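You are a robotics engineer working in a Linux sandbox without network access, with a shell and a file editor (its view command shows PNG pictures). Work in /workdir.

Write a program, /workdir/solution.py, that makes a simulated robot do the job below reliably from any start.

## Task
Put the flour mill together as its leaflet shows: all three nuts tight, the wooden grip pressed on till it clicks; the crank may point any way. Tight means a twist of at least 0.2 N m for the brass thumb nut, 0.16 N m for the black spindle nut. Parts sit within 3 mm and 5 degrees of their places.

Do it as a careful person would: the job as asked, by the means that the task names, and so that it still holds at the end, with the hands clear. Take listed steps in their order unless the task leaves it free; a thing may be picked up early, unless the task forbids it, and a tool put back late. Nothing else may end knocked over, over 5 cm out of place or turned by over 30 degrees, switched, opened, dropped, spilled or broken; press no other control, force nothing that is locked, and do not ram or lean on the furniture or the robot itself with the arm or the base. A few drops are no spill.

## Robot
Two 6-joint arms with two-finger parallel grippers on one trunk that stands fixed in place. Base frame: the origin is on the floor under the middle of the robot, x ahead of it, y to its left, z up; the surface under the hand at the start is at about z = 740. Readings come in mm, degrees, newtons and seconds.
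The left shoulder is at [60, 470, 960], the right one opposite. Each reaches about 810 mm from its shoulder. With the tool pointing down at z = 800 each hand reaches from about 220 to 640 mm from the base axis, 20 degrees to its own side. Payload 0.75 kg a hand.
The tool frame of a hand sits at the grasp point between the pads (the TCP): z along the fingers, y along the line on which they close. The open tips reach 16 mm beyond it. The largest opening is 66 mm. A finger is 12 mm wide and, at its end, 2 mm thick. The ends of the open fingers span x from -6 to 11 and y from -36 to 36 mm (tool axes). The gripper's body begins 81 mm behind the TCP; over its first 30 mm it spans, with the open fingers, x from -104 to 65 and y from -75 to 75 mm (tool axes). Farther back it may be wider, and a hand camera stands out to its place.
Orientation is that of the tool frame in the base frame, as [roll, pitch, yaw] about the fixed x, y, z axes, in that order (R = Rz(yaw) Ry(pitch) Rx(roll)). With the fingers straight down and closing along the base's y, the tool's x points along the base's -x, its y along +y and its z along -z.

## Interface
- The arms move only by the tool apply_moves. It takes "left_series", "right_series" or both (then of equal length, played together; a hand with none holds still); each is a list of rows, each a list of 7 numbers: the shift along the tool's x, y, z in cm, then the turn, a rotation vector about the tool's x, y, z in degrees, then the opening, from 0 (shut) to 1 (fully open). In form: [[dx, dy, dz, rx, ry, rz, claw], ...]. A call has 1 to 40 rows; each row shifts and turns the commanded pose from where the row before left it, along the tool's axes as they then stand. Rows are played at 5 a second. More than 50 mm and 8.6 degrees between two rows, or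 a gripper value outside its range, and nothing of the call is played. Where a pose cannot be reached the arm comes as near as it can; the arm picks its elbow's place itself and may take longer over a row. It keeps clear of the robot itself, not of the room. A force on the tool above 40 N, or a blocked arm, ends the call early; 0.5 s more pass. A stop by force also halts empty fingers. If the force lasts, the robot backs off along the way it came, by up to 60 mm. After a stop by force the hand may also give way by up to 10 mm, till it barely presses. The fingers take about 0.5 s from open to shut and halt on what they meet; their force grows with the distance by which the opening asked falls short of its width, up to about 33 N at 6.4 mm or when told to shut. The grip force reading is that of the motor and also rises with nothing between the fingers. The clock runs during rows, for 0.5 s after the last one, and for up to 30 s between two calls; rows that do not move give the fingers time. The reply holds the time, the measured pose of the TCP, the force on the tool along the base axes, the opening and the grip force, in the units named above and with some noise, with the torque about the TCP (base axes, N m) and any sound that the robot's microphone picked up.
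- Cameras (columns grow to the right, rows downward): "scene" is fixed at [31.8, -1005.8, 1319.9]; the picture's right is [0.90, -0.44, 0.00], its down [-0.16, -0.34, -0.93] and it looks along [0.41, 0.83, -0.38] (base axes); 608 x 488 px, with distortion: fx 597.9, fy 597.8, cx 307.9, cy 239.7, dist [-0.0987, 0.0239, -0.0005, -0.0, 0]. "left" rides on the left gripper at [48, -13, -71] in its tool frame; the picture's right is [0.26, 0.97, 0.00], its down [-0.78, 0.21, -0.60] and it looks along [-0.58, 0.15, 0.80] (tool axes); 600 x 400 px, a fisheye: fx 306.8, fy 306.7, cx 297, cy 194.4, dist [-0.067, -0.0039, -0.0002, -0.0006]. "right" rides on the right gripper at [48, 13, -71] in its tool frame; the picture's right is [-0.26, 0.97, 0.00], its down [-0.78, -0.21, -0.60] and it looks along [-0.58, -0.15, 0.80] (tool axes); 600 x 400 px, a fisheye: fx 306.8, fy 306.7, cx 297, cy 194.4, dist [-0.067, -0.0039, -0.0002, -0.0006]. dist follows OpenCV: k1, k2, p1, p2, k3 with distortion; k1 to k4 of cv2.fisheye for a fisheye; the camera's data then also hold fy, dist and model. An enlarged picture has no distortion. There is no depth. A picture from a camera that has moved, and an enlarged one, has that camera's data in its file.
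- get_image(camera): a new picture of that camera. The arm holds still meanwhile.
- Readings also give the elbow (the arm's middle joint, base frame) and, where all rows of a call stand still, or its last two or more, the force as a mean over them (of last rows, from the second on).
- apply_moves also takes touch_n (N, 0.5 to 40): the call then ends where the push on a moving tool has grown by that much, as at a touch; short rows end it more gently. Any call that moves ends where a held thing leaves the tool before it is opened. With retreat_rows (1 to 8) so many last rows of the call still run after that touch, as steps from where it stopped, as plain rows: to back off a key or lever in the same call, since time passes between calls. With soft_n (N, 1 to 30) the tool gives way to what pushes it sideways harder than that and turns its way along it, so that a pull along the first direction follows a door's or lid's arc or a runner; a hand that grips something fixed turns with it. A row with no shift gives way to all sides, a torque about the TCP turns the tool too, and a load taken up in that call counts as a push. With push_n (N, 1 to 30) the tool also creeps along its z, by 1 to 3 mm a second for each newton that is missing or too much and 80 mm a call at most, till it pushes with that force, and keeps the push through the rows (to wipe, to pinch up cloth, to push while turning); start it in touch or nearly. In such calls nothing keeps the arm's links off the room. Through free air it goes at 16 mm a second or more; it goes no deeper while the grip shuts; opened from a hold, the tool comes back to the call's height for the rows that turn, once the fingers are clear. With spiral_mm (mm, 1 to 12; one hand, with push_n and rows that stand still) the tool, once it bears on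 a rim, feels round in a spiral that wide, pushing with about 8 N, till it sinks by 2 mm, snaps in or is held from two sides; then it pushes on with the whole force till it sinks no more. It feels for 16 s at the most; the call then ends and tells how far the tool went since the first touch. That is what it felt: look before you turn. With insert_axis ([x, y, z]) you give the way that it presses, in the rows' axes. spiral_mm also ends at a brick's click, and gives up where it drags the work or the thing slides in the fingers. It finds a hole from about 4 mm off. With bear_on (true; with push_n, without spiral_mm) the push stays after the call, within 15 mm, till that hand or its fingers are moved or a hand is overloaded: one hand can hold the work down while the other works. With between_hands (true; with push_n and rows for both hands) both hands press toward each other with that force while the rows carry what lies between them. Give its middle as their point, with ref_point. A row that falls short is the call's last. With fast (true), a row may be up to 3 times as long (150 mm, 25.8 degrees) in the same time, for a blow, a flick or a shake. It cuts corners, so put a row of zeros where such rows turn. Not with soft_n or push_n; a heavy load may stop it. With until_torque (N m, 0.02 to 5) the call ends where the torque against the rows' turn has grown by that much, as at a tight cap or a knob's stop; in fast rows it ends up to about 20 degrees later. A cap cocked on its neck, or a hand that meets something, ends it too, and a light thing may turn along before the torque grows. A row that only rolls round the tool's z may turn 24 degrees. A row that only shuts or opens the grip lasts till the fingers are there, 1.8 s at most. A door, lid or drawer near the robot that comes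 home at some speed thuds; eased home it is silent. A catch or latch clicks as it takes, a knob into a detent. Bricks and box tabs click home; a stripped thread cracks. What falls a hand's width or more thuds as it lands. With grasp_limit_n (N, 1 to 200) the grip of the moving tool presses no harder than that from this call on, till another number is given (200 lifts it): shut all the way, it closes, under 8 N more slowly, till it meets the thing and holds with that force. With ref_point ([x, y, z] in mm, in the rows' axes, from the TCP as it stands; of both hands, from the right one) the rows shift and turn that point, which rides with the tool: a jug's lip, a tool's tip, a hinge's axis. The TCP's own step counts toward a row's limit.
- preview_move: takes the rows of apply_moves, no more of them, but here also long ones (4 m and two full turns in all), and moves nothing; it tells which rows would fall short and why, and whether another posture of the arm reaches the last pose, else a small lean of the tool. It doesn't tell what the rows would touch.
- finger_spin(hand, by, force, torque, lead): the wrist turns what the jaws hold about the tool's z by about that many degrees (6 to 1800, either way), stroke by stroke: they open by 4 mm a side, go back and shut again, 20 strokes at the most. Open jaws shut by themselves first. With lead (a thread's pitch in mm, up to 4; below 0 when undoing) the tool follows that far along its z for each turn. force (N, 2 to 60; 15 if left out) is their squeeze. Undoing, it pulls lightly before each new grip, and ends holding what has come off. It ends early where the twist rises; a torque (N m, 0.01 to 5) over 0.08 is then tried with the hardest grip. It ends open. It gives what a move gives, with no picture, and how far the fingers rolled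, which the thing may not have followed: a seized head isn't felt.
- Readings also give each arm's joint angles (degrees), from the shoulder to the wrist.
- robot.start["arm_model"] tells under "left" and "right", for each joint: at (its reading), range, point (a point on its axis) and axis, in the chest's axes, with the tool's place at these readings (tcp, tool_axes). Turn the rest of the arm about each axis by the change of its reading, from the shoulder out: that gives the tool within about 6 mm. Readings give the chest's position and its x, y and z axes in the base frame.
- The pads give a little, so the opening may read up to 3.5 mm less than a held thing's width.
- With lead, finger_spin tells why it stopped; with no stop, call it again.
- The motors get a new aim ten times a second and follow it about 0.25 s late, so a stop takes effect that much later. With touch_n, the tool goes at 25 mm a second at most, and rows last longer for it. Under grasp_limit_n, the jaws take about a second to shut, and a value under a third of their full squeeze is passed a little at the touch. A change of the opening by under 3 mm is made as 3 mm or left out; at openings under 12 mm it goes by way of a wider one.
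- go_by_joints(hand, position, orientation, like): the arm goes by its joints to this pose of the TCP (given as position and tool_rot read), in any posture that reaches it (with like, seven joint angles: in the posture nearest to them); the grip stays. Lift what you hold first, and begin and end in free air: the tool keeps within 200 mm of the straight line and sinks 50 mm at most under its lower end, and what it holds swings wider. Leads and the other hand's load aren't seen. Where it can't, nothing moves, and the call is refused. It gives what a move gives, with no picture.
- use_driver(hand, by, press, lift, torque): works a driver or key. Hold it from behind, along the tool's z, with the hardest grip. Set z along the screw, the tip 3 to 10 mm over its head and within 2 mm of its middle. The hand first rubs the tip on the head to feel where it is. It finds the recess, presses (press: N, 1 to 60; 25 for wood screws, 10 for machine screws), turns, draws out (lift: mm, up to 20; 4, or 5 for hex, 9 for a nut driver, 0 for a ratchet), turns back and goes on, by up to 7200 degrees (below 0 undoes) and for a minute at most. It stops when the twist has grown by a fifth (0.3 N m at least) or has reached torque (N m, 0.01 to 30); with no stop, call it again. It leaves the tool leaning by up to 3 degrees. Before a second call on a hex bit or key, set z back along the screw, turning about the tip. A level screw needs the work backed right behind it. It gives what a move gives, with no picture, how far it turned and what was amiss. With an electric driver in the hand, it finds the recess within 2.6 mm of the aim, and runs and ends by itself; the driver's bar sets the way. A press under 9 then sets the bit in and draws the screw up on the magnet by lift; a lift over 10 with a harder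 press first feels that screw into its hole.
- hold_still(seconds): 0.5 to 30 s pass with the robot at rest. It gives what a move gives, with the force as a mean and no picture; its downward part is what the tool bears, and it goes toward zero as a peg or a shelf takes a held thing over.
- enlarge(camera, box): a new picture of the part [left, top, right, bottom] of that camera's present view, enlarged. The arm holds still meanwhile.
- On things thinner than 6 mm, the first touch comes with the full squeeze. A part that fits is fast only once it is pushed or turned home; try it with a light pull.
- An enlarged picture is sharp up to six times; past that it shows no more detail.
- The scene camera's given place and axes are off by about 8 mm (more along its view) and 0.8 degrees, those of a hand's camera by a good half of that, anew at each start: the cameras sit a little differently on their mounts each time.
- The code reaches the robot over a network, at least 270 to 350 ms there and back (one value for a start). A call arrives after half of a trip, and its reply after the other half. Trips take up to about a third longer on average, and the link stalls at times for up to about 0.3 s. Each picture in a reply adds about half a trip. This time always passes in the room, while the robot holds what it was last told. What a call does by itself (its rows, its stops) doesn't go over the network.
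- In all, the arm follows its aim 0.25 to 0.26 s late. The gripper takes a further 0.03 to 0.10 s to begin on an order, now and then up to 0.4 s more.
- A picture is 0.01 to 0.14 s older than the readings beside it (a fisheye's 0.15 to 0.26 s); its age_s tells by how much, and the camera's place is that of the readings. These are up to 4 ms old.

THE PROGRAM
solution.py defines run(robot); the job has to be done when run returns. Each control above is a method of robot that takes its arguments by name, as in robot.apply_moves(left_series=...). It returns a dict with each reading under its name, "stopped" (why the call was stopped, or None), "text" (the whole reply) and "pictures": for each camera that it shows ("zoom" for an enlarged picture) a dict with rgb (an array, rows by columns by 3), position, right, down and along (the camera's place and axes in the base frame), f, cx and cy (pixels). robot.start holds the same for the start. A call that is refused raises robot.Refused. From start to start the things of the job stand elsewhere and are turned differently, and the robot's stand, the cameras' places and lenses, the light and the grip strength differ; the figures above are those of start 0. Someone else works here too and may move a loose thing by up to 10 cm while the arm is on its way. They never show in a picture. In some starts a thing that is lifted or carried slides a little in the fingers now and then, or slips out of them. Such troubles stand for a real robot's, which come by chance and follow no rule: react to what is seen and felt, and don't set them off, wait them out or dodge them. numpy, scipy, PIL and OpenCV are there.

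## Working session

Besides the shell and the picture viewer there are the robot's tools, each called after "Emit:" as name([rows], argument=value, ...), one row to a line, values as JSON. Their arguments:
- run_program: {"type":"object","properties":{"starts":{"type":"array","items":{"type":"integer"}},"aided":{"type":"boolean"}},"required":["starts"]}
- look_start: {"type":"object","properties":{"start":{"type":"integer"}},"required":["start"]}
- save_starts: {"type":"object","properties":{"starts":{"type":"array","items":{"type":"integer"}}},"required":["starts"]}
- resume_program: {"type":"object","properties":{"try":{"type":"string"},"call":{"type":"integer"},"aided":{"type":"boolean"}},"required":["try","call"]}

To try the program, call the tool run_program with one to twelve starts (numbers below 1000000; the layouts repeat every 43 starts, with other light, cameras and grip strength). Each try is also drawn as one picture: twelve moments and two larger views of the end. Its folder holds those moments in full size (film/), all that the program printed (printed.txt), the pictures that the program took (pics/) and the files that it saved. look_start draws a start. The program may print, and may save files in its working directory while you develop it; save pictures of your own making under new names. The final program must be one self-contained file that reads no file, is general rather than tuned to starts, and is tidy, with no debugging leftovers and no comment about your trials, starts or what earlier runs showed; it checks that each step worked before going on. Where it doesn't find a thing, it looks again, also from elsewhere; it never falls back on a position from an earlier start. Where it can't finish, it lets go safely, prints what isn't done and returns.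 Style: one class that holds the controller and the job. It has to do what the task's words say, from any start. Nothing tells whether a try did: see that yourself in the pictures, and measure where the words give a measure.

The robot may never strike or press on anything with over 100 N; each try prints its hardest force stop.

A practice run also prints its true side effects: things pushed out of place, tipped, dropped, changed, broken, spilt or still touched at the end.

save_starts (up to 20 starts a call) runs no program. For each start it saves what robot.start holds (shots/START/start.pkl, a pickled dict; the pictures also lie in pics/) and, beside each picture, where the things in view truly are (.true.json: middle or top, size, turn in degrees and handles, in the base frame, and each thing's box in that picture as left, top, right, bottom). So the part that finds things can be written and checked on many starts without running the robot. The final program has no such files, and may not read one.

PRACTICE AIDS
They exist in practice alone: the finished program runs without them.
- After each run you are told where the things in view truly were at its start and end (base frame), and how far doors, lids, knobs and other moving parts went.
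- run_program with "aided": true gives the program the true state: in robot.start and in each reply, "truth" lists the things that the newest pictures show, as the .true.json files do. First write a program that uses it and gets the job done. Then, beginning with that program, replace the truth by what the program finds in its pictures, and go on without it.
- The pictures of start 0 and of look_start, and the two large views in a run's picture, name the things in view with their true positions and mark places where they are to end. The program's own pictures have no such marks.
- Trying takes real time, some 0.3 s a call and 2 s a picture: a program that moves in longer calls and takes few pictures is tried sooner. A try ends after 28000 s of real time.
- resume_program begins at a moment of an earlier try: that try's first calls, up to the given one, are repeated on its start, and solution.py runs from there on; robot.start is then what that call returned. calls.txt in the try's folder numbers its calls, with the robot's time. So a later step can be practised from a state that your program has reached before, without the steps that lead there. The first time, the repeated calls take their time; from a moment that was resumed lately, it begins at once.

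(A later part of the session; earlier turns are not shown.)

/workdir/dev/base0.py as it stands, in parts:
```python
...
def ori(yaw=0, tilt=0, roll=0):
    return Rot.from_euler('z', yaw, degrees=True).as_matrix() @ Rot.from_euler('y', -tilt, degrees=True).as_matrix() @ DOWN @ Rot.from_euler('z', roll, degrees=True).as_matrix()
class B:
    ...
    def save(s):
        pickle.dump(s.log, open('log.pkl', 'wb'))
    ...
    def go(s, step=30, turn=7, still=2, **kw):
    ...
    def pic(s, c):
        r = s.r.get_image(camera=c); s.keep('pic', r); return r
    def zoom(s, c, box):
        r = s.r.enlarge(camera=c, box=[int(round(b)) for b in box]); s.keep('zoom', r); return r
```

View /tmp/a.png

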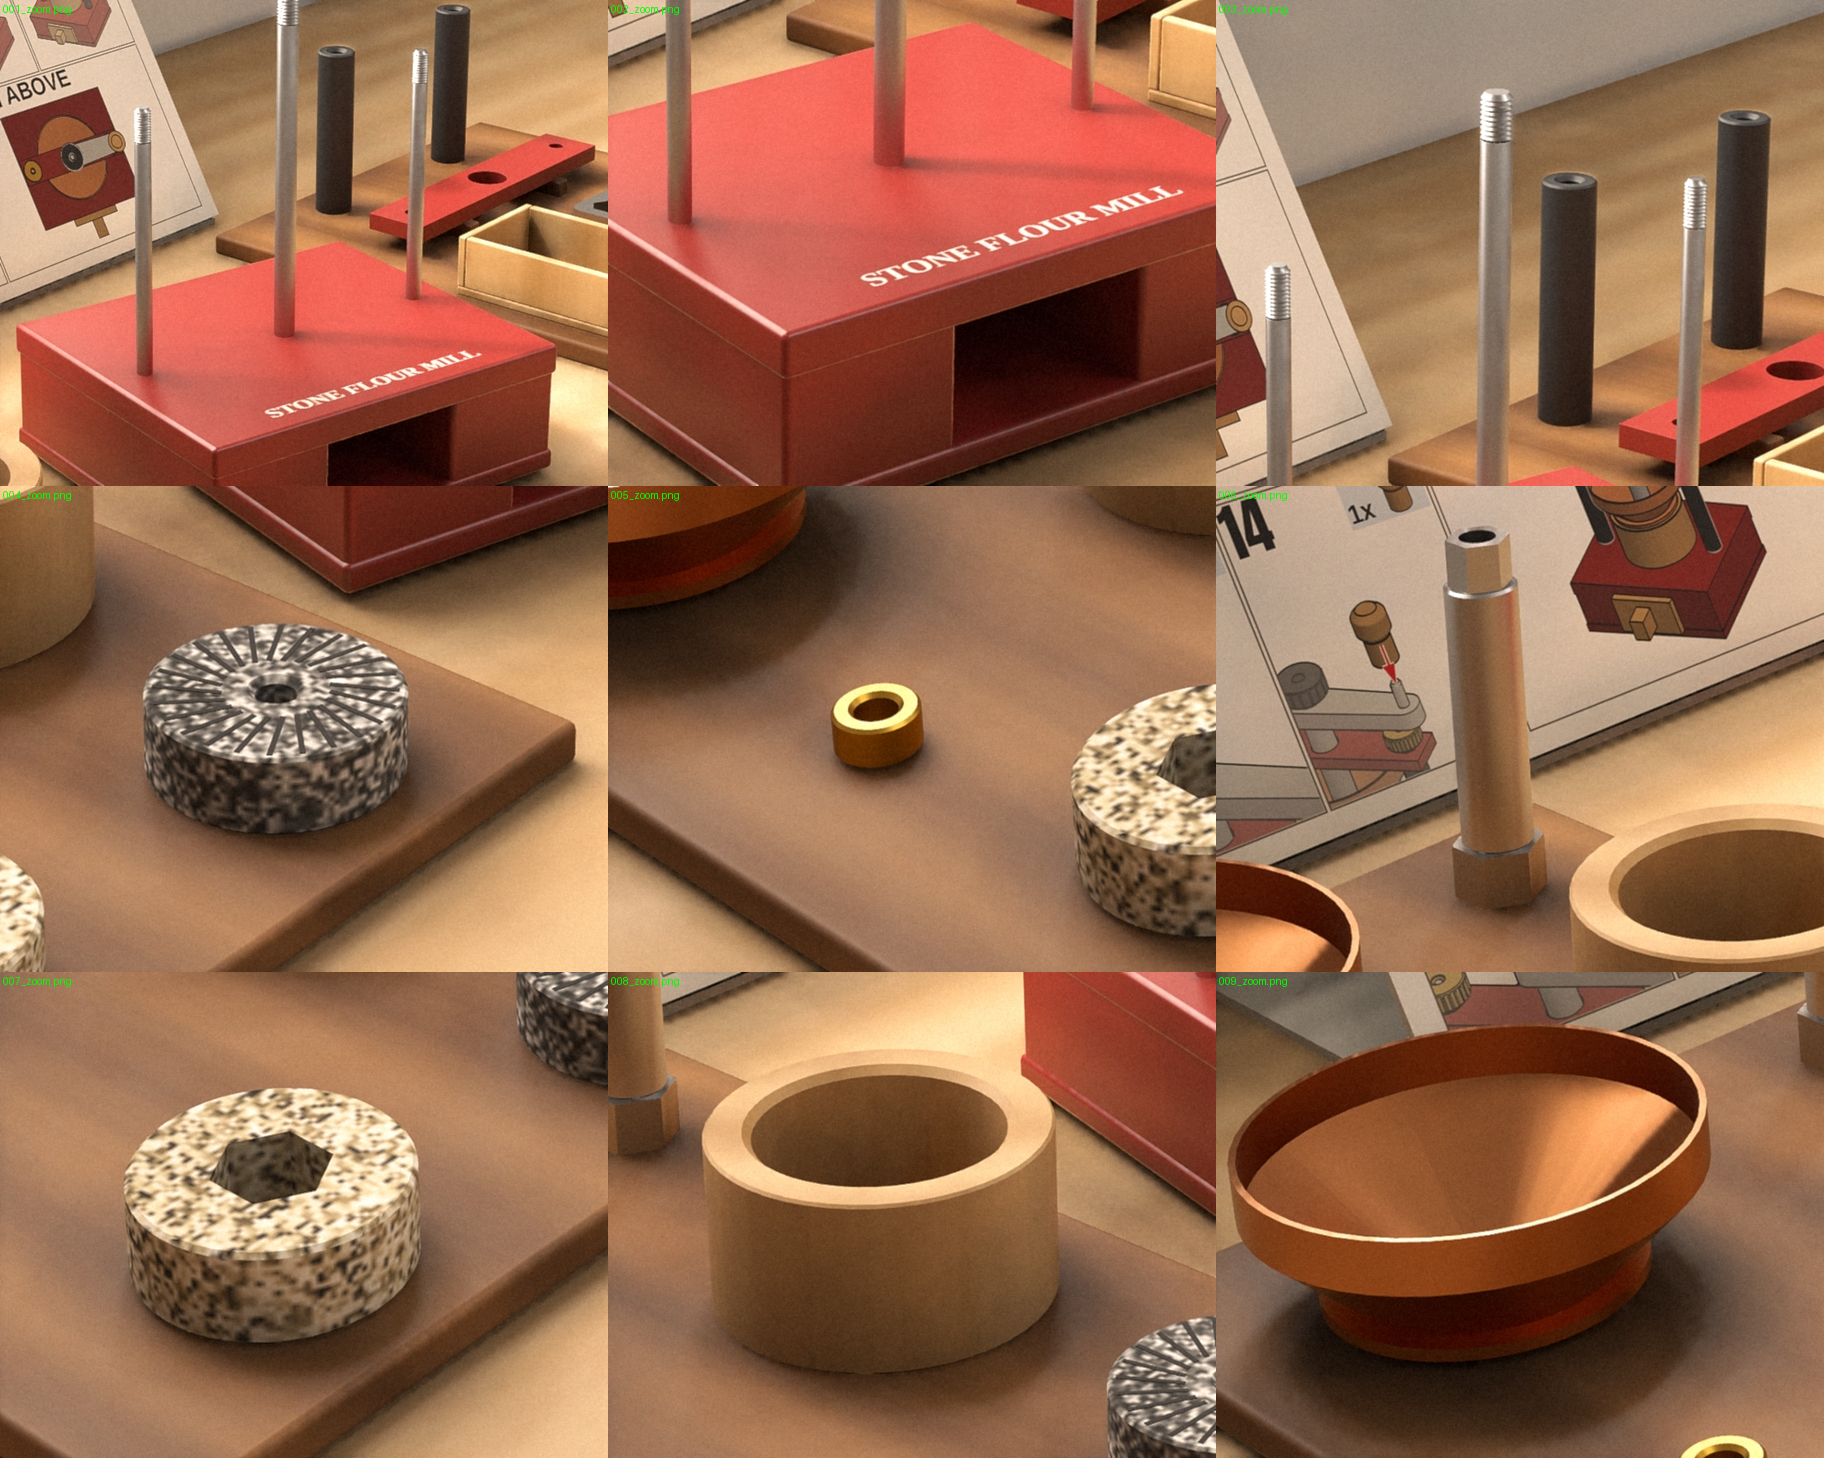

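View /tmp/b.png

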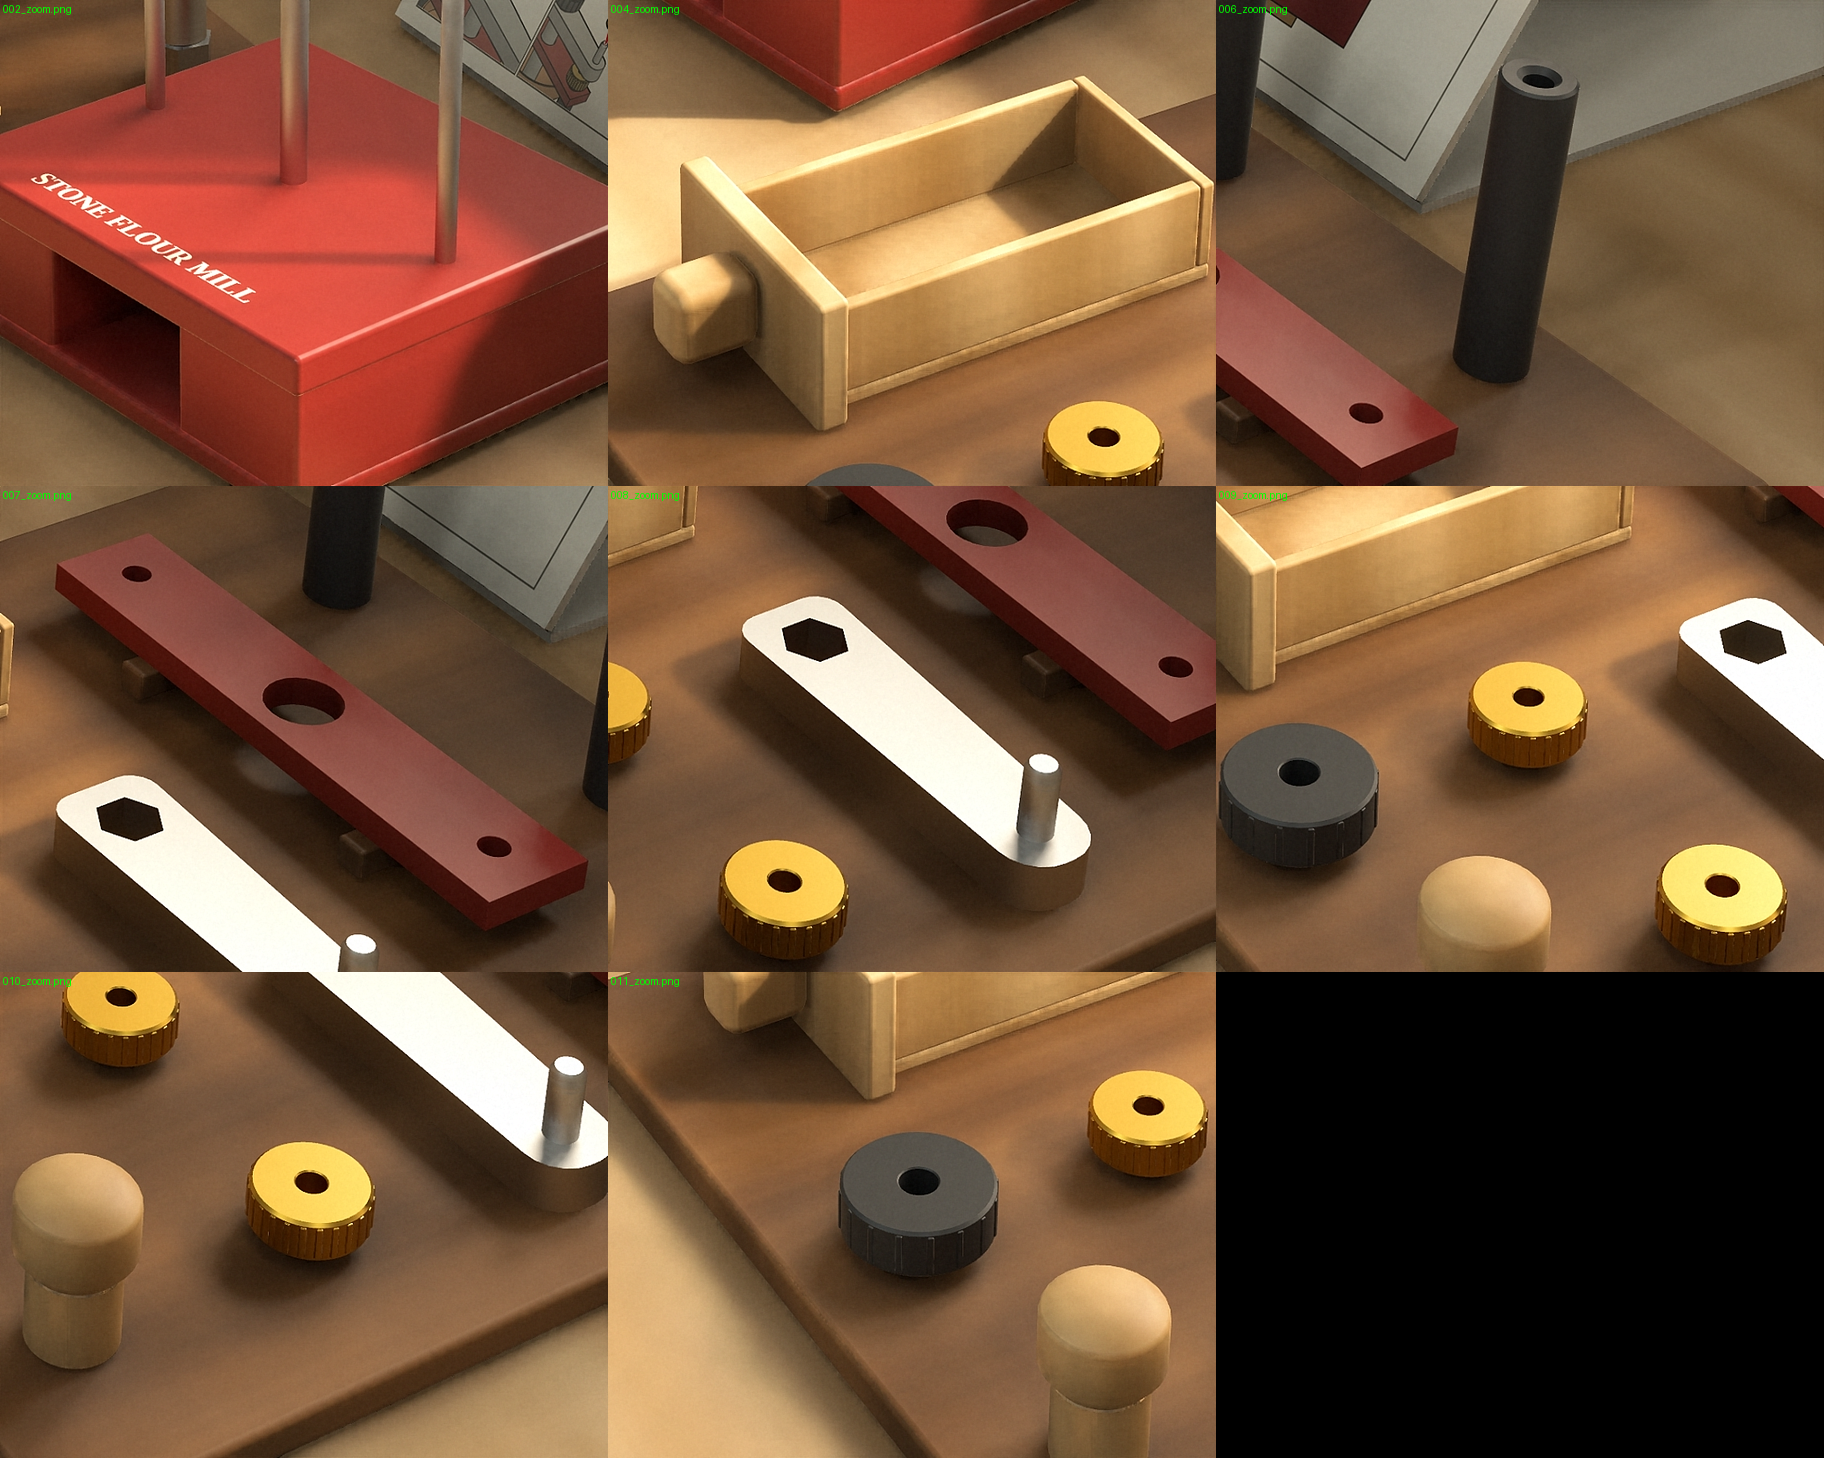

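```bash
cd /workdir; cat > /tmp/meas.py <<'EOF'
import json, numpy as np
from scipy.optimize import least_squares
from scipy.spatial.transform import Rotation as Rot
np.set_printoptions(precision=1, suppress=True, linewidth=200)
class S:
    def __init__(s,run,tiles):
        s.c=[json.load(open(f'runs/{run}/pics/{i:03d}_zoom.json')) for i in tiles]
        c=s.c[0]; s.R=np.array([c['right'],c['down'],c['along']]); s.p=np.array(c['position']); s.x=np.zeros(6)
    def ray(s,u,v,x=None):
        x=s.x if x is None else x
        c=s.c[int(v//486)*3+int(u//608)]; u%=608; v%=486
        d=np.array([(u-c['cx'])/c['f'],(v-c['cy'])/c['f'],1])
        return s.p+x[:3], Rot.from_rotvec(x[3:]/1000).as_matrix()@s.R.T@d
    def fit(s,pts):
        def f(x):
            r=[]
            for (u,v),P in pts:
                o,d=s.ray(u,v,x); d=d/np.linalg.norm(d); r+=list(np.cross(d,np.array(P)-o))
            return np.r_[r,x[:3]/30]
        o=least_squares(f,s.x); s.x=o.x; print('fit',o.x,np.abs(o.fun).max())
    def plane(s,u,v,n,P):
        o,d=s.ray(u,v); n=np.array(n,float); return o+d*(n@(np.array(P)-o))/(n@d)
    def z(s,u,v,z): return s.plane(u,v,[0,0,1],[0,0,z])
    def axis(s,u,v,xy):
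        o,d=s.ray(u,v); n=np.r_[np.array(xy[:2])-o[:2],0]; n/=np.linalg.norm(n); P=s.plane(u,v,n,[xy[0],xy[1],0]); return np.array([np.cross(P[:2]-xy[:2],n[:2]),P[2]])
    def near(s,u,v,xy,r):
        o,d=s.ray(u,v); n=np.r_[np.array(xy[:2])-o[:2],0]; n/=np.linalg.norm(n); return s.plane(u,v,n,np.r_[xy[:2],0]-n*r)[2]
a=S('005_start7',range(1,10))
a.fit([((1497,93),[536,41,930]),((1570,180),[677,-180,832]),((1744,118),[677,-280,832]),((276,690),[450,210,768]),((877,707),[530,340,759]),((1477,535),[665,195,846]),((272,1168),[450,320,770]),((879,1125),[560,208,792])])
B=np.array([536,41,740.]); Rb=Rot.from_euler('z',-105+90,degrees=True).as_matrix(); loc=lambda P:Rb.T@(P-B)
zt=a.axis(889,160,B); print('spindle base',zt, a.axis(285,333,B)); zt=zt[1]
for p in [(216,451),(18,326),(331,242),(555,346),(787,333),(960,23),(145,373),(413,297),(680,219),(1082,106)]: print(p,loc(a.z(*p,zt)))
F=B+Rb@[-68,0,0]
for p in [(954,326),(952,447),(1147,267),(1140,380),(787,378),(347,568),(347,592)]: print('front',p,loc(a.plane(*p,Rb[:,0],F)), loc(a.plane(*p,Rb[:,0],B+Rb@[-67,0,0])))
l=a.z(680,219,zt); r=a.z(1082,106,zt)
print('tips',a.axis(1278,266,l),a.axis(1695,180,r),'thread end',a.axis(1278,316,l),a.axis(1497,139,B))
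print('w',a.axis(1479,250,B),a.axis(1510,250,B),a.axis(1267,400,l),a.axis(1291,400,l))
sh=[665,195]
print('shaft',[a.axis(*p,sh) for p in [(1444,600),(1519,590),(1461,830),(1533,830),(1446,545),(1509,540),(1458,536),(1496,534),(1452,860),(1546,860)]],a.near(1483,597,sh,8),a.near(1498,855,sh,9),a.near(1498,905,sh,10))
print('grey hole',a.z(255,693,768),a.z(297,693,768),a.z(249,690,768),a.z(303,690,768))
print('bush',[a.axis(*p,[530,340]) for p in [(832,715),(922,705),(854,710),(900,708),(848,707),(906,705)]])
for p in [(209,1181),(237,1144),(292,1131),(334,1153),(317,1188),(256,1203)]: q=a.z(*p,770)-[450,320,0]; print('hex',q,np.hypot(*q[:2]),np.degrees(np.arctan2(q[1],q[0])))
print('casing',[a.axis(*p,[560,208]) for p in [(703,1140),(1056,1125),(742,1130),(1017,1120),(751,1135),(1008,1127)]])
ho=[637,322]
print('hopper',[a.axis(*p,ho) for p in [(1228,1170),(1707,1105),(1236,1170),(1699,1105),(1318,1300),(1651,1260)]],a.near(1480,1235,ho,51),a.near(1485,1288,ho,51),a.near(1490,1356,ho,37),a.near(1490,1343,ho,37),a.near(1490,1322,ho,35))
print('tray', a.z(572,722,750))
b=S('005_start12',[2,4,6,7,8,9,10,11])
b.fit([((1541,76),[677,-280,832]),((303,700),[620,-230,766]),((1528,697),[500,-235,764]),((1722,886),[500,-305,764]),((1299,772),[440,-235,767]),((293,179),[583,24,zt])])
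for p in [(57,563),(150,533),(588,863),(487,902),(136,573),(494,846),(262,702),(345,700),(476,846),(511,846)]: print('bridge',b.z(*p,766)-[620,-230,0])
pin=b.z(1043,763,780); print('pin',pin,b.axis(1036,835,pin),b.axis(1020,800,pin),b.axis(1056,800,pin)); zc=b.axis(1036,835,pin)[1]
for p in [(782,627),(810,617),(844,626),(848,648),(820,662),(786,651),(743,630),(760,610),(800,597),(835,606),(1090,838),(1040,866),(990,847)]: print('crank',p,b.z(*p,zc))
print('crank bottom', b.near(1030,910,pin,12))
n=[500,-305]; print('nut',b.near(305,1225,n,13),b.near(303,1260,n,13),[b.axis(*p,n) for p in [(294,1182),(329,1182),(250,1185),(373,1185),(246,1210),(376,1210)]])
n=[440,-235]; print('spnut',b.near(917,1235,n,17),b.near(917,1276,n,17),[b.axis(*p,n) for p in [(897,1181),(940,1181),(840,1185),(998,1185)]])
n=[440,-305]; print('grip',[b.axis(*p,n) for p in [(13,1200),(144,1205),(25,1310),(123,1310)]],b.near(75,1293,n,12),b.near(72,1368,n,10),b.near(77,1243,n,13))
for p in [(682,163),(708,156),(848,296),(825,307)]: print('drawer front',b.z(*p,785)-[500,-155,0])
for z in (778,779,780):
  print(z,[b.z(*p,z)-[500,-155,0] for p in [(740,192),(850,305),(1082,76),(1214,182)]])
print(b.z(822,430,750)-[500,-155,0],b.z(846,420,750)-[500,-155,0],b.z(1210,272,750)-[500,-155,0],b.z(848,401,750)-[500,-155,0])
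for p in [(654,285),(660,335),(690,305),(688,362),(752,275),(755,340),(725,251)]: print('knob',p,b.plane(*p,[0,1,0],[0,-163,0])-[500,-155,750],b.plane(*p,[0,1,0],[0,-147,0])-[500,-155,750])
EOF
python3 /tmp/meas.py 2>&1 | grep -v Deprec | grep -v 'o,d=s.ray' | sed 's/array//g'
```

```text
fit [ 5.8 -6.3 -5.  -2.8  4.7 -6.7] 0.22849994017329323
spindle base [  0.  795.5] [  0.3 795.6]
(216, 451) [-68.1  80.6  55.5]
(18, 326) [64.9 79.7 55.5]
(331, 242) [ 66.8 -75.1  55.5]
(555, 346) [-68.8 -76.7  55.5]
(787, 333) [-66.7  79.5  55.5]
(960, 23) [ 66.7 -75.4  55.5]
(145, 373) [-0.  64.2 55.5]
(413, 297) [ -0.2 -64.1  55.5]
(680, 219) [ 0.2 64.2 55.5]
(1082, 106) [ -0.5 -63.9  55.5]
front (954, 326) [-68.   31.7  44.4] [-67.   30.9  43.7]
front (952, 447) [-68.   31.6  12.2] [-67.   30.8  11.5]
front (1147, 267) [-68.  -28.7  43.5] [-67.  -29.6  42.9]
front (1140, 380) [-68.  -27.9  12.8] [-67.  -28.8  12.1]
front (787, 378) [-68.   80.4  44.8] [-67.   79.7  44.2]
front (347, 568) [-68.   80.8  11.5] [-67.   80.1  10.8]
front (347, 592) [-68.   80.8   5.1] [-67.   80.1   4.4]
tips [ -0.  897.8] [ -0.3 897.6] thread end [ -0.1 885.3] [  0.  918.6]
w [ -4.  890.2] [  3.6 890.3] [ -2.9 864.2] [  2.8 864.1]
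shaft [([ -8.9, 829.9]), ([  9.2, 831. ]), ([ -8.8, 767.8]), ([  8.8, 766. ]), ([ -7.5, 844.2]), ([  7.6, 844.3]), ([ -4.5, 846.3]), ([  4.6, 846.1]), ([-11.5, 759.7]), ([ 11.6, 757.4])] 833.0760774261918 764.298107472895 751.0336620564724
grey hole [452.6 213.9 768. ] [445.8 208.3 768. ] [454.4 213.8 768. ] [445.6 206.5 768. ]
bush [([ -8.7, 758.6]), ([  9.2, 757.9]), ([ -4.3, 759. ]), ([  4.8, 758. ]), ([ -5.4, 759.9]), ([  6. , 758.5])]
hex [  6.1  10.6 770. ] 12.211119185059315 60.11521874383431
hex [ 11.   -1.2 770. ] 11.085379331681223 -6.185232509781491
hex [  6. -11. 770.] 12.574532545215511 -61.35237564311698
hex [ -5.6 -11.  770. ] 12.366977074570508 -116.8952118610464
hex [-11.4  -0.9 770. ] 11.396087328415573 -175.46614481895705
hex [ -6.    9.8 770. ] 11.464451577253419 121.5006034286204
casing [([-39.8, 790.6]), ([ 40. , 789.1]), ([-31. , 792.5]), ([ 31.1, 791. ]), ([-29. , 791.1]), ([ 29. , 789.3])]
hopper [([-50.9, 788.9]), ([ 51.2, 787.7]), ([-49.3, 788.6]), ([ 49.5, 788. ]), ([-36.1, 753.8]), ([ 35.9, 750.6])] 791.3274324459283 778.7537384725965 754.274611053798 757.4352413101299 761.3781124107495
tray [411.4 156.3 750. ]
fit [ -5.3   6.6  -2.    2.4   5.2 -16.3] 0.25019122824448914
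bridge [-14.7  78.2 766. ]
bridge [ 15.5  77.8 766. ]
bridge [ 14.1 -78.5 766. ]
bridge [-15.4 -77.6 766. ]
bridge [  0.2  64.4 766. ]
bridge [  0.1 -63.8 766. ]
bridge [ -8.9   4.7 766. ]
bridge [  9.1  -4.5 766. ]
bridge [ -3.5 -61.8 766. ]
bridge [  3.4 -65.6 766. ]
pin [ 557.8 -316.7  780. ] [  0.5 760.8] [ -3.7 769.2] [  3.6 771. ]
crank (782, 627) [ 555.4 -233.1  760.8]
crank (810, 617) [ 563.6 -233.2  760.8]
crank (844, 626) [ 568.4 -239.9  760.8]
crank (848, 648) [ 563.9 -246.9  760.8]
crank (820, 662) [ 555.  -247.8  760.8]
crank (786, 651) [ 550.6 -240.7  760.8]
crank (743, 630) [ 546.7 -229.5  760.8]
crank (760, 610) [ 554.9 -225.3  760.8]
crank (800, 597) [ 566.3 -225.9  760.8]
crank (835, 606) [ 571.4 -232.8  760.8]
crank (1090, 838) [ 567.5 -323.4  760.8]
crank (1040, 866) [ 552.2 -324.8  760.8]
crank (990, 847) [ 547.  -315.1  760.8]
crank bottom 750.6594237073942
nut 763.8155743370144 754.4795582685733 [([ -3.7, 763.3]), ([  3.5, 764.7]), ([-12.8, 760.9]), ([ 12.5, 765.6]), ([-13.2, 754. ]), ([ 13.6, 759. ])]
spnut 766.8601583187002 755.862544230473 [([ -4.5, 766.9]), ([  4.7, 767.2]), ([-16.8, 765.4]), ([ 17.2, 766.6])]
grip [([-12.9, 784. ]), ([ 13. , 785.5]), ([ -9.7, 755.7]), ([ 10. , 757.9])] 772.5772795889643 751.0783347725153 786.2284799230508
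drawer front [-45.1  32.9 785. ]
drawer front [-38.2  32.5 785. ]
drawer front [-37.6 -32.5 785. ]
drawer front [-44.2 -33.5 785. ]
778 [([-33.9,  24.4, 778. ]), ([-34. , -27.4, 778. ]), ([ 67.2,  27.3, 778. ]), ([ 67.8, -27.8, 778. ])]
779 [([-34.6,  23.1, 779. ]), ([-34.7, -28.6, 779. ]), ([ 66.2,  26. , 779. ]), ([ 66.9, -29. , 779. ])]
780 [([-35.3,  21.8, 780. ]), ([-35.4, -29.7, 780. ]), ([ 65.3,  24.7, 780. ]), ([ 65.9, -30.2, 780. ])]
[-44.  -32.3 750. ] [-37.4 -31.9 750. ] [ 69.9 -26.1 750. ] [-33.4 -26.1 750. ]
knob (654, 285) [-74.   -8.   35.4] [-65.9   8.   22.5]
knob (660, 335) [-72.7  -8.   21.2] [-64.6   8.    7.8]
knob (690, 305) [-64.9  -8.   26.7] [-56.5   8.   13.5]
knob (688, 362) [-65.6  -8.   11. ] [-57.3   8.   -2.6]
knob (752, 275) [-48.7  -8.   29.3] [-39.8   8.   16.2]
knob (755, 340) [-47.9  -8.   10.8] [-39.1   8.   -2.9]
knob (725, 251) [-55.7  -8.   38.4] [-47.    8.   25.5]
```

```bash
cd /workdir
cat dev/base0.py > solution.py; cat >> solution.py <<'EOF'
def run(robot):
    b = B(robot)
    rng = np.random.default_rng(1)
    body = np.array([t for t in robot.start['truth'] if t['name']=='red mill body'][0]['centre'])
    park = {'left': ([300, 330, 1000], ori(0), 1), 'right': ([300, -330, 1000], ori(0), 1)}
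    b.go(**park)
    for h, sg in (('left', 1), ('right', -1)):
        poses = []
        for x, y, z, yaw, tilt in [(430,260,880,0,0),(450,230,830,-20,0),(520,280,870,0,0),(600,260,900,10,0),(520,330,880,-50,0),(480,180,880,40,0),(480,260,900,0,15),(560,260,900,0,-15),(500,260,960,0,0),(430,260,880,0,0)]:
            poses.append(([x, y*sg, z], ori(yaw*sg, tilt)))
        poses.append(([450, 150*sg, 980], ori(0)))
        for x, y, z, yaw, tilt in [(-80,0,980,0,0),(-20,0,960,0,0),(0,0,1000,0,0),(0,60,960,-45,0),(0,60,980,-90,0),(-30,-30,960,40,0),(-20,0,960,0,-15),(-80,0,960,0,15),(-130,0,880,0,0),(-150,0,800,0,0),(-80,0,980,0,0)]:
            poses.append(([body[0]+x, body[1]+y*sg, z], ori(yaw*sg, tilt)))
        for p, R in poses:
            b.go(**{h: (p, R, 1)})
            b.pic(h); b.zoom(h, [120, 10, 480, 370])
        for c in (0.6, 0.3, 0.0, 1.0):
            b.go(**{h: (p, R, c)}, still=5); b.zoom(h, [150, 20, 450, 320])
        b.go(**{h: park[h]})
    b.save()
EOF
```

```text
(no output)
```

Emit:
run_program(starts=[0,5,11], aided=true)

```text
start 0: the program ran to its end; ended at 178 s after 151 calls; force stops 0; side effects: none; picture: runs/006_start0/film.png
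truly, at the start (base frame, mm): red mill body middle [543.0, 32.0, 835.0], turned -117.0 degrees; flour drawer middle [500.0, -155.0, 767.0], turned -90.0 degrees; grey millstone middle [450.0, 210.0, 759.0], turned -90.0 degrees; brass bush middle [530.0, 340.0, 754.0], turned -90.0 degrees; drive shaft middle [665.0, 195.0, 798.0], turned -90.0 degrees; beige millstone middle [450.0, 320.0, 760.0], turned -90.0 degrees; wooden stone casing middle [560.0, 208.0, 771.0], turned -90.0 degrees; copper hopper middle [637.0, 322.0, 770.0], turned -90.0 degrees; black pillar middle [677.0, -180.0, 791.0], turned -90.0 degrees; black pillar middle [677.0, -280.0, 791.0], turned -90.0 degrees; red bridge bar middle [620.0, -230.0, 762.0], turned -90.0 degrees; mill crank middle [558.0, -278.0, 765.0], turned -90.0 degrees; brass thumb nut middle [500.0, -235.0, 757.0], turned -90.0 degrees; brass thumb nut middle [500.0, -305.0, 757.0], turned -90.0 degrees; black spindle nut middle [440.0, -235.0, 758.0], turned -90.0 degrees; wooden crank grip middle [440.0, -305.0, 770.0], turned -90.0 degrees
truly, at the end (base frame, mm): red mill body middle [543.0, 32.0, 835.0], turned -117.0 degrees; flour drawer middle [500.0, -155.0, 767.0], turned -90.0 degrees; grey millstone middle [450.0, 210.0, 759.0], turned -90.0 degrees; brass bush middle [530.0, 340.0, 754.0], turned -90.0 degrees; drive shaft middle [665.0, 195.0, 798.0], turned -90.0 degrees; beige millstone middle [450.0, 320.0, 760.0], turned -90.0 degrees; wooden stone casing middle [560.0, 208.0, 771.0], turned -90.0 degrees; copper hopper middle [637.0, 322.0, 770.0], turned -90.0 degrees; black pillar middle [677.0, -180.0, 791.0], turned -90.0 degrees; black pillar middle [677.0, -280.0, 791.0], turned -90.0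 degrees; red bridge bar middle [620.0, -230.0, 762.0], turned -90.0 degrees; mill crank middle [558.0, -278.0, 765.0], turned -90.0 degrees; brass thumb nut middle [500.0, -235.0, 757.0], turned -90.0 degrees; brass thumb nut middle [500.0, -305.0, 757.0], turned -90.0 degrees; black spindle nut middle [440.0, -235.0, 758.0], turned -90.0 degrees; wooden crank grip middle [440.0, -305.0, 770.0], turned -90.0 degrees
24 0.45 0.3 ] F [-6.5, -4.5, 1.5] w 66.0 None []
right t 113.3 cmd [ 480. -260.  900.] err [-1.6  2.5 -9.1] rot [ 0.   1.6 -0.3] F [6.9, 4.7, -1.5] w 66.0 None []
right t 116.9 cmd [ 560. -260.  900.] err [-1.4  1.2 -3.3] rot [ 0.29  0.6  -0.08] F [-6.2, -1.8, -0.7] w 66.0 None []
right t 119.8 cmd [ 500. -260.  960.] err [ 0.6  0.8 -9.9] rot [0.1 1.5 0.1] F [10.8, 4.4, -0.1] w 66.0 None []
right t 123.0 cmd [ 430. -260.  880.] err [-0.8  0.8 -6.8] rot [ 0.   1.2 -0. ] F [8.6, 3.3, -2.0] w 66.0 None []
right t 126.2 cmd [ 450. -150.  980.] err [-1.7 -0.2  1.1] rot [0.4 0.3 0.1] F [-7.1, -6.7, -3.8] w 66.0 None []
right t 128.8 cmd [463.  32. 980.] err [-10.6 -98.1  -0.4] rot [-0.   0.5  0.5] F [-4.5, -3.6, -0.8] w 66.0 None []
right t 130.7 cmd [523.  32. 960.] err [-68.1 -99.7  20.8] rot [0.2 0.3 0.3] F [-2.9, -3.1, 0.4] w 66.0 None []
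right t 132.8 cmd [ 543.   32. 1000.] err [-88.5 -99.2 -20.3] rot [0.1 0.4 0.3] F [-3.7, -2.9, 0.4] w 66.0 None []
right t 136.3 cmd [543. -28. 960.] err [-87.4 -99.6 -31.5] rot [-0.78  1.2  -0.1 ] F [10.8, 9.5, 1.0] w 66.0 None []
right t 140.0 cmd [543. -28. 980.] err [ -87.4 -100.6  -32.2] rot [-0.7   1.5   0.19] F [8.5, 7.9, 0.2] w 66.0 None []
right t 146.0 cmd [513.  62. 960.] err [ -85.1 -103.4  -18.9] rot [0.41 0.18 0.2 ] F [-9.4, -10.7, -1.6] w 66.0 None []
right t 149.3 cmd [523.  32. 960.] err [ -89.8 -100.4  -26.3] rot [-1.31 -1.04 -4.78] F [1.1, -0.5, 0.5] w 66.0 None []
right t 152.6 cmd [463.  32. 960.] err [-89.2 -95.5 -33.3] rot [-1.39 -1.05 -4.57] F [4.7, 9.5, -0.7] w 66.0 None []
right t 155.5 cmd [413.  32. 880.] err [-87.  -88.4 -20.4] rot [-0.29 -2.09 -4.7 ] F [0.0, -1.5, 2.5] w 66.0 None []
right t 158.3 cmd [393.  32. 800.] err [-81.4 -88.3 -20.4] rot [-0.18 -1.99 -4.7 ] F [0.3, 1.5, 2.8] w 66.0 None []
right t 161.9 cmd [463.  32. 980.] err [-91.8 -95.9 -33.7] rot [-1.55 -1.14 -4.72] F [0.3, -0.2, -3.5] w 66.0 None []
right t 165.2 cmd [463.  32. 980.] err [-91.7 -95.8 -31.9] rot [-1.45 -1.24 -4.72] F [-1.4, -1.0, -3.3] w 39.9 None []
right t 168.0 cmd [463.  32. 980.] err [-91.5 -95.6 -31.3] rot [-1.45 -1.24 -4.72] F [-0.8, -1.2, -2.6] w 20.1 None []
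right t 170.6 cmd [463.  32. 980.] err [-91.1 -95.3 -30.7] rot [-1.36 -1.35 -4.72] F [1.0, 0.8, -2.0] w 0.0 None []
right t 173.5 cmd [463.  32. 980.] err [-91.3 -94.4 -30.3] rot [-1.05 -1.26 -4.61] F [5.5, 6.9, 0.8] w 65.7 None []
right t 178.0 cmd [ 300. -330. 1000.] err [-119.3  -78.7  -26. ] rot [ 0.21 -2.21 -4.69] F [2.7, 2.9, 1.4] w 65.7 None []

start 5: the program ran to its end; ended at 190 s after 151 calls; force stops 0; side effects: none; picture: runs/006_start5/film.png
truly, at the start (base frame, mm): red mill body middle [582.0, 10.0, 835.0], turned -69.0 degrees; flour drawer middle [500.0, -155.0, 767.0], turned -90.0 degrees; grey millstone middle [450.0, 210.0, 759.0], turned -90.0 degrees; brass bush middle [530.0, 340.0, 754.0], turned -90.0 degrees; drive shaft middle [665.0, 195.0, 798.0], turned -90.0 degrees; beige millstone middle [450.0, 320.0, 760.0], turned -90.0 degrees; wooden stone casing middle [560.0, 208.0, 771.0], turned -90.0 degrees; copper hopper middle [637.0, 322.0, 770.0], turned -90.0 degrees; black pillar middle [677.0, -180.0, 791.0], turned -90.0 degrees; black pillar middle [677.0, -280.0, 791.0], turned -90.0 degrees; red bridge bar middle [620.0, -230.0, 762.0], turned -90.0 degrees; mill crank middle [558.0, -278.0, 765.0], turned -90.0 degrees; brass thumb nut middle [500.0, -235.0, 757.0], turned -90.0 degrees; brass thumb nut middle [500.0, -305.0, 757.0], turned -90.0 degrees; black spindle nut middle [440.0, -235.0, 758.0], turned -90.0 degrees; wooden crank grip middle [440.0, -305.0, 770.0], turned -90.0 degrees
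truly, at the end (base frame, mm): red mill body middle [582.0, 10.0, 835.0], turned -69.0 degrees; flour drawer middle [500.0, -155.0, 767.0], turned -90.0 degrees; grey millstone middle [450.0, 210.0, 759.0], turned -90.0 degrees; brass bush middle [530.0, 340.0, 754.0], turned -90.0 degrees; drive shaft middle [665.0, 195.0, 798.0], turned -90.0 degrees; beige millstone middle [450.0, 320.0, 760.0], turned -90.0 degrees; wooden stone casing middle [560.0, 208.0, 771.0], turned -90.0 degrees; copper hopper middle [637.0, 322.0, 770.0], turned -90.0 degrees; black pillar middle [677.0, -180.0, 791.0], turned -90.0 degrees; black pillar middle [677.0, -280.0, 791.0], turned -90.0 degrees; red bridge bar middle [620.0, -230.0, 762.0], turned -90.0 degrees; mill crank middle [558.0, -278.0, 765.0], turned -90.0 degrees; brass thumb nut middle [500.0, -235.0, 757.0], turned -90.0 degrees; brass thumb nut middle [500.0, -305.0, 757.0], turned -90.0 degrees; black spindle nut middle [440.0, -235.0, 758.0], turned -90.0 degrees; wooden crank grip middle [440.0, -305.0, 770.0], turned -90.0 degrees
 66.0 None []
right t 121.6 cmd [ 480. -260.  900.] err [-0.8  0.5 -7.6] rot [ 0.   0.7 -0.3] F [8.6, 5.2, -1.4] w 66.0 None []
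right t 125.1 cmd [ 560. -260.  900.] err [1.9 2.1 5.4] rot [ 0.68 -1.    0.02] F [0.1, -0.2, 2.1] w 66.0 None []
right t 128.3 cmd [ 500. -260.  960.] err [ -4.   -2.3 -12. ] rot [-0.2  2.1  0.2] F [2.2, 0.3, -3.2] w 66.0 None []
right t 131.6 cmd [ 430. -260.  880.] err [-0.4 -1.4 -4.9] rot [0.1 1.  0.1] F [7.0, 4.2, -0.5] w 66.0 None []
right t 135.0 cmd [ 450. -150.  980.] err [-1.2 -1.3  2. ] rot [ 0.2 -0.1  0.3] F [-8.6, -7.4, -2.5] w 66.0 None []
right t 137.6 cmd [502.  10. 980.] err [-31.4 -94.1   4.8] rot [ 0.2 -0.2  0.5] F [-3.7, -3.1, 0.6] w 66.0 None []
right t 139.9 cmd [562.  10. 960.] err [-88.9 -94.8  23.2] rot [ 0.3 -0.4  0.4] F [-3.7, -3.6, 0.2] w 66.0 None []
right t 142.1 cmd [ 582.   10. 1000.] err [-109.8  -95.4  -17.9] rot [-0.1 -0.1  0.4] F [-3.5, -2.1, 1.7] w 66.0 None []
right t 145.9 cmd [582. -50. 960.] err [-109.   -94.1  -29.9] rot [-0.71  0.99 -0.1 ] F [11.6, 9.6, 0.5] w 66.0 None []
right t 149.7 cmd [582. -50. 980.] err [-110.9  -95.5  -32.2] rot [-0.8   1.2  -0.01] F [1.3, -0.2, -4.1] w 66.0 None []
right t 155.9 cmd [552.  40. 960.] err [-110.5  -96.3  -18.5] rot [-0.08  0.06  0.3 ] F [-8.1, -8.3, -2.3] w 66.0 None []
right t 159.3 cmd [562.  10. 960.] err [-113.   -91.3  -21.9] rot [-0.5  -2.38 -5.1 ] F [3.1, 4.4, 1.0] w 66.0 None []
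right t 162.8 cmd [502.  10. 960.] err [-113.2  -88.2  -32.2] rot [-1.21 -1.45 -4.73] F [5.4, 7.9, -1.1] w 66.0 None []
right t 166.0 cmd [452.  10. 880.] err [-109.1  -84.3  -19.9] rot [-0.13 -3.   -4.8 ] F [1.2, 0.7, 3.1] w 66.0 None []
right t 169.0 cmd [432.  10. 800.] err [-104.8  -83.3  -20.7] rot [ 0.08 -2.71 -4.99] F [1.0, 0.6, 2.9] w 66.0 None []
right t 172.9 cmd [502.  10. 980.] err [-115.   -88.8  -33. ] rot [-1.58 -1.73 -5.02] F [-0.5, -1.7, -4.0] w 66.0 None []
right t 176.4 cmd [502.  10. 980.] err [-114.6  -87.9  -28.8] rot [-1.28 -1.85 -5.02] F [-2.6, -2.5, -1.9] w 39.9 None []
right t 179.3 cmd [502.  10. 980.] err [-114.8  -87.7  -28.3] rot [-1.18 -1.75 -5.02] F [1.6, 2.2, -0.2] w 20.1 None []
right t 182.1 cmd [502.  10. 980.] err [-114.4  -87.7  -28. ] rot [-1.08 -1.75 -5.12] F [4.1, 5.1, 0.7] w 0.0 None []
right t 185.2 cmd [502.  10. 980.] err [-113.8  -87.3  -27.7] rot [-0.89 -1.96 -5.11] F [5.7, 6.4, 0.6] w 65.7 None []
right t 189.8 cmd [ 300. -330. 1000.] err [-144.4  -68.2  -29. ] rot [ 0.38 -2.72 -4.99] F [3.3, 2.5, 1.4] w 65.7 None []

start 11: the program ran to its end; ended at 181 s after 151 calls; force stops 0; side effects: none; picture: runs/006_start11/film.png
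truly, at the start (base frame, mm): red mill body middle [511.0, 7.0, 835.0], turned -98.0 degrees; flour drawer middle [500.0, -155.0, 767.0], turned -90.0 degrees; grey millstone middle [450.0, 210.0, 759.0], turned -90.0 degrees; brass bush middle [530.0, 340.0, 754.0], turned -90.0 degrees; drive shaft middle [665.0, 195.0, 798.0], turned -90.0 degrees; beige millstone middle [450.0, 320.0, 760.0], turned -90.0 degrees; wooden stone casing middle [560.0, 208.0, 771.0], turned -90.0 degrees; copper hopper middle [637.0, 322.0, 770.0], turned -90.0 degrees; black pillar middle [677.0, -180.0, 791.0], turned -90.0 degrees; black pillar middle [677.0, -280.0, 791.0], turned -90.0 degrees; red bridge bar middle [620.0, -230.0, 762.0], turned -90.0 degrees; mill crank middle [558.0, -278.0, 765.0], turned -90.0 degrees; brass thumb nut middle [500.0, -235.0, 757.0], turned -90.0 degrees; brass thumb nut middle [500.0, -305.0, 757.0], turned -90.0 degrees; black spindle nut middle [440.0, -235.0, 758.0], turned -90.0 degrees; wooden crank grip middle [440.0, -305.0, 770.0], turned -90.0 degrees
truly, at the end (base frame, mm): red mill body middle [511.0, 7.0, 835.0], turned -98.0 degrees; flour drawer middle [500.0, -155.0, 767.0], turned -90.0 degrees; grey millstone middle [450.0, 210.0, 759.0], turned -90.0 degrees; brass bush middle [530.0, 340.0, 754.0], turned -90.0 degrees; drive shaft middle [665.0, 195.0, 798.0], turned -90.0 degrees; beige millstone middle [450.0, 320.0, 760.0], turned -90.0 degrees; wooden stone casing middle [560.0, 208.0, 771.0], turned -90.0 degrees; copper hopper middle [637.0, 322.0, 770.0], turned -90.0 degrees; black pillar middle [677.0, -180.0, 791.0], turned -90.0 degrees; black pillar middle [677.0, -280.0, 791.0], turned -90.0 degrees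; red bridge bar middle [620.0, -230.0, 762.0], turned -90.0 degrees; mill crank middle [558.0, -278.0, 765.0], turned -90.0 degrees; brass thumb nut middle [500.0, -235.0, 757.0], turned -90.0 degrees; brass thumb nut middle [500.0, -305.0, 757.0], turned -90.0 degrees; black spindle nut middle [440.0, -235.0, 758.0], turned -90.0 degrees; wooden crank grip middle [440.0, -305.0, 770.0], turned -90.0 degrees
.4  0.32 0.3 ] F [-7.5, -5.7, -0.5] w 65.9 None []
right t 115.8 cmd [ 480. -260.  900.] err [-1.   1.8 -7.1] rot [ 0.1   1.1  -0.18] F [9.8, 4.8, -1.7] w 65.9 None []
right t 119.2 cmd [ 560. -260.  900.] err [-1.5  2.1  0.6] rot [0.29 0.4  0.32] F [-7.1, -2.3, 0.4] w 65.9 None []
right t 122.3 cmd [ 500. -260.  960.] err [ -2.2   0.6 -13.9] rot [-0.3   2.4   0.01] F [2.1, 0.6, -3.0] w 65.9 None []
right t 125.3 cmd [ 430. -260.  880.] err [ 0.6  1.3 -5.6] rot [-0.   1.2  0. ] F [8.5, 4.6, -2.0] w 65.9 None []
right t 128.6 cmd [ 450. -150.  980.] err [-1.4 -2.5 -0.8] rot [0.3 0.4 0.1] F [-9.3, -7.3, -2.9] w 65.9 None []
right t 131.3 cmd [431.   7. 980.] err [  6.9 -57.8   1.1] rot [0.4 0.1 0.3] F [-4.7, -5.3, -0.6] w 65.9 None []
right t 133.3 cmd [491.   7. 960.] err [-52. -58.  18.] rot [0.2 0.3 0.4] F [-4.1, -2.6, 0.3] w 65.9 None []
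right t 135.6 cmd [ 511.    7. 1000.] err [-71.8 -58.3 -18.5] rot [0.4 0.  0.4] F [-2.3, -2.6, 0.0] w 65.9 None []
right t 139.2 cmd [511. -53. 960.] err [-69.5 -59.3 -33.6] rot [-0.63  0.92 -0.2 ] F [11.0, 10.5, 0.5] w 65.9 None []
right t 143.0 cmd [511. -53. 980.] err [-70.4 -60.1 -34. ] rot [-0.8   1.1  -0.21] F [-1.2, -1.7, -3.6] w 65.9 None []
right t 149.0 cmd [481.  37. 960.] err [-68.1 -59.8 -23.9] rot [-0.08  0.06 -0.  ] F [-10.0, -12.9, -2.9] w 65.9 None []
right t 152.3 cmd [491.   7. 960.] err [-72.3 -55.8 -23.6] rot [-0.71 -2.47 -5.56] F [0.9, 1.8, 2.0] w 65.9 None []
right t 155.7 cmd [431.   7. 960.] err [-71.9 -50.6 -34.6] rot [-1.62 -1.73 -5.54] F [6.0, 10.9, 0.7] w 65.9 None []
right t 158.8 cmd [381.   7. 880.] err [-68.6 -44.2 -22.7] rot [-0.53 -2.68 -5.71] F [-0.3, 1.0, 2.9] w 65.9 None []
right t 161.7 cmd [361.   7. 800.] err [-62.8 -43.2 -21.9] rot [-0.33 -2.49 -5.8 ] F [1.0, 0.9, 2.5] w 65.9 None []
right t 165.3 cmd [431.   7. 980.] err [-74.2 -50.5 -38.2] rot [-2.18 -1.59 -5.73] F [-0.7, -1.7, -4.6] w 65.9 None []
right t 168.5 cmd [431.   7. 980.] err [-74.  -50.8 -36.1] rot [-2.18 -1.59 -5.73] F [-0.7, -2.0, -3.6] w 40.0 None []
right t 171.2 cmd [431.   7. 980.] err [-73.6 -49.2 -35.7] rot [-1.49 -1.73 -5.72] F [4.3, 6.3, -1.0] w 20.0 None []
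right t 174.0 cmd [431.   7. 980.] err [-73.6 -49.3 -35.2] rot [-1.49 -1.73 -5.72] F [4.9, 7.1, -0.9] w 0.0 None []
right t 176.9 cmd [431.   7. 980.] err [-73.8 -49.5 -34.6] rot [-1.49 -1.73 -5.72] F [4.9, 8.0, 0.3] w 65.9 None []
right t 181.3 cmd [ 300. -330. 1000.] err [-105.6  -34.1  -26.5] rot [-0.12 -2.4  -5.6 ] F [3.5, 2.9, 1.2] w 65.9 None []
```

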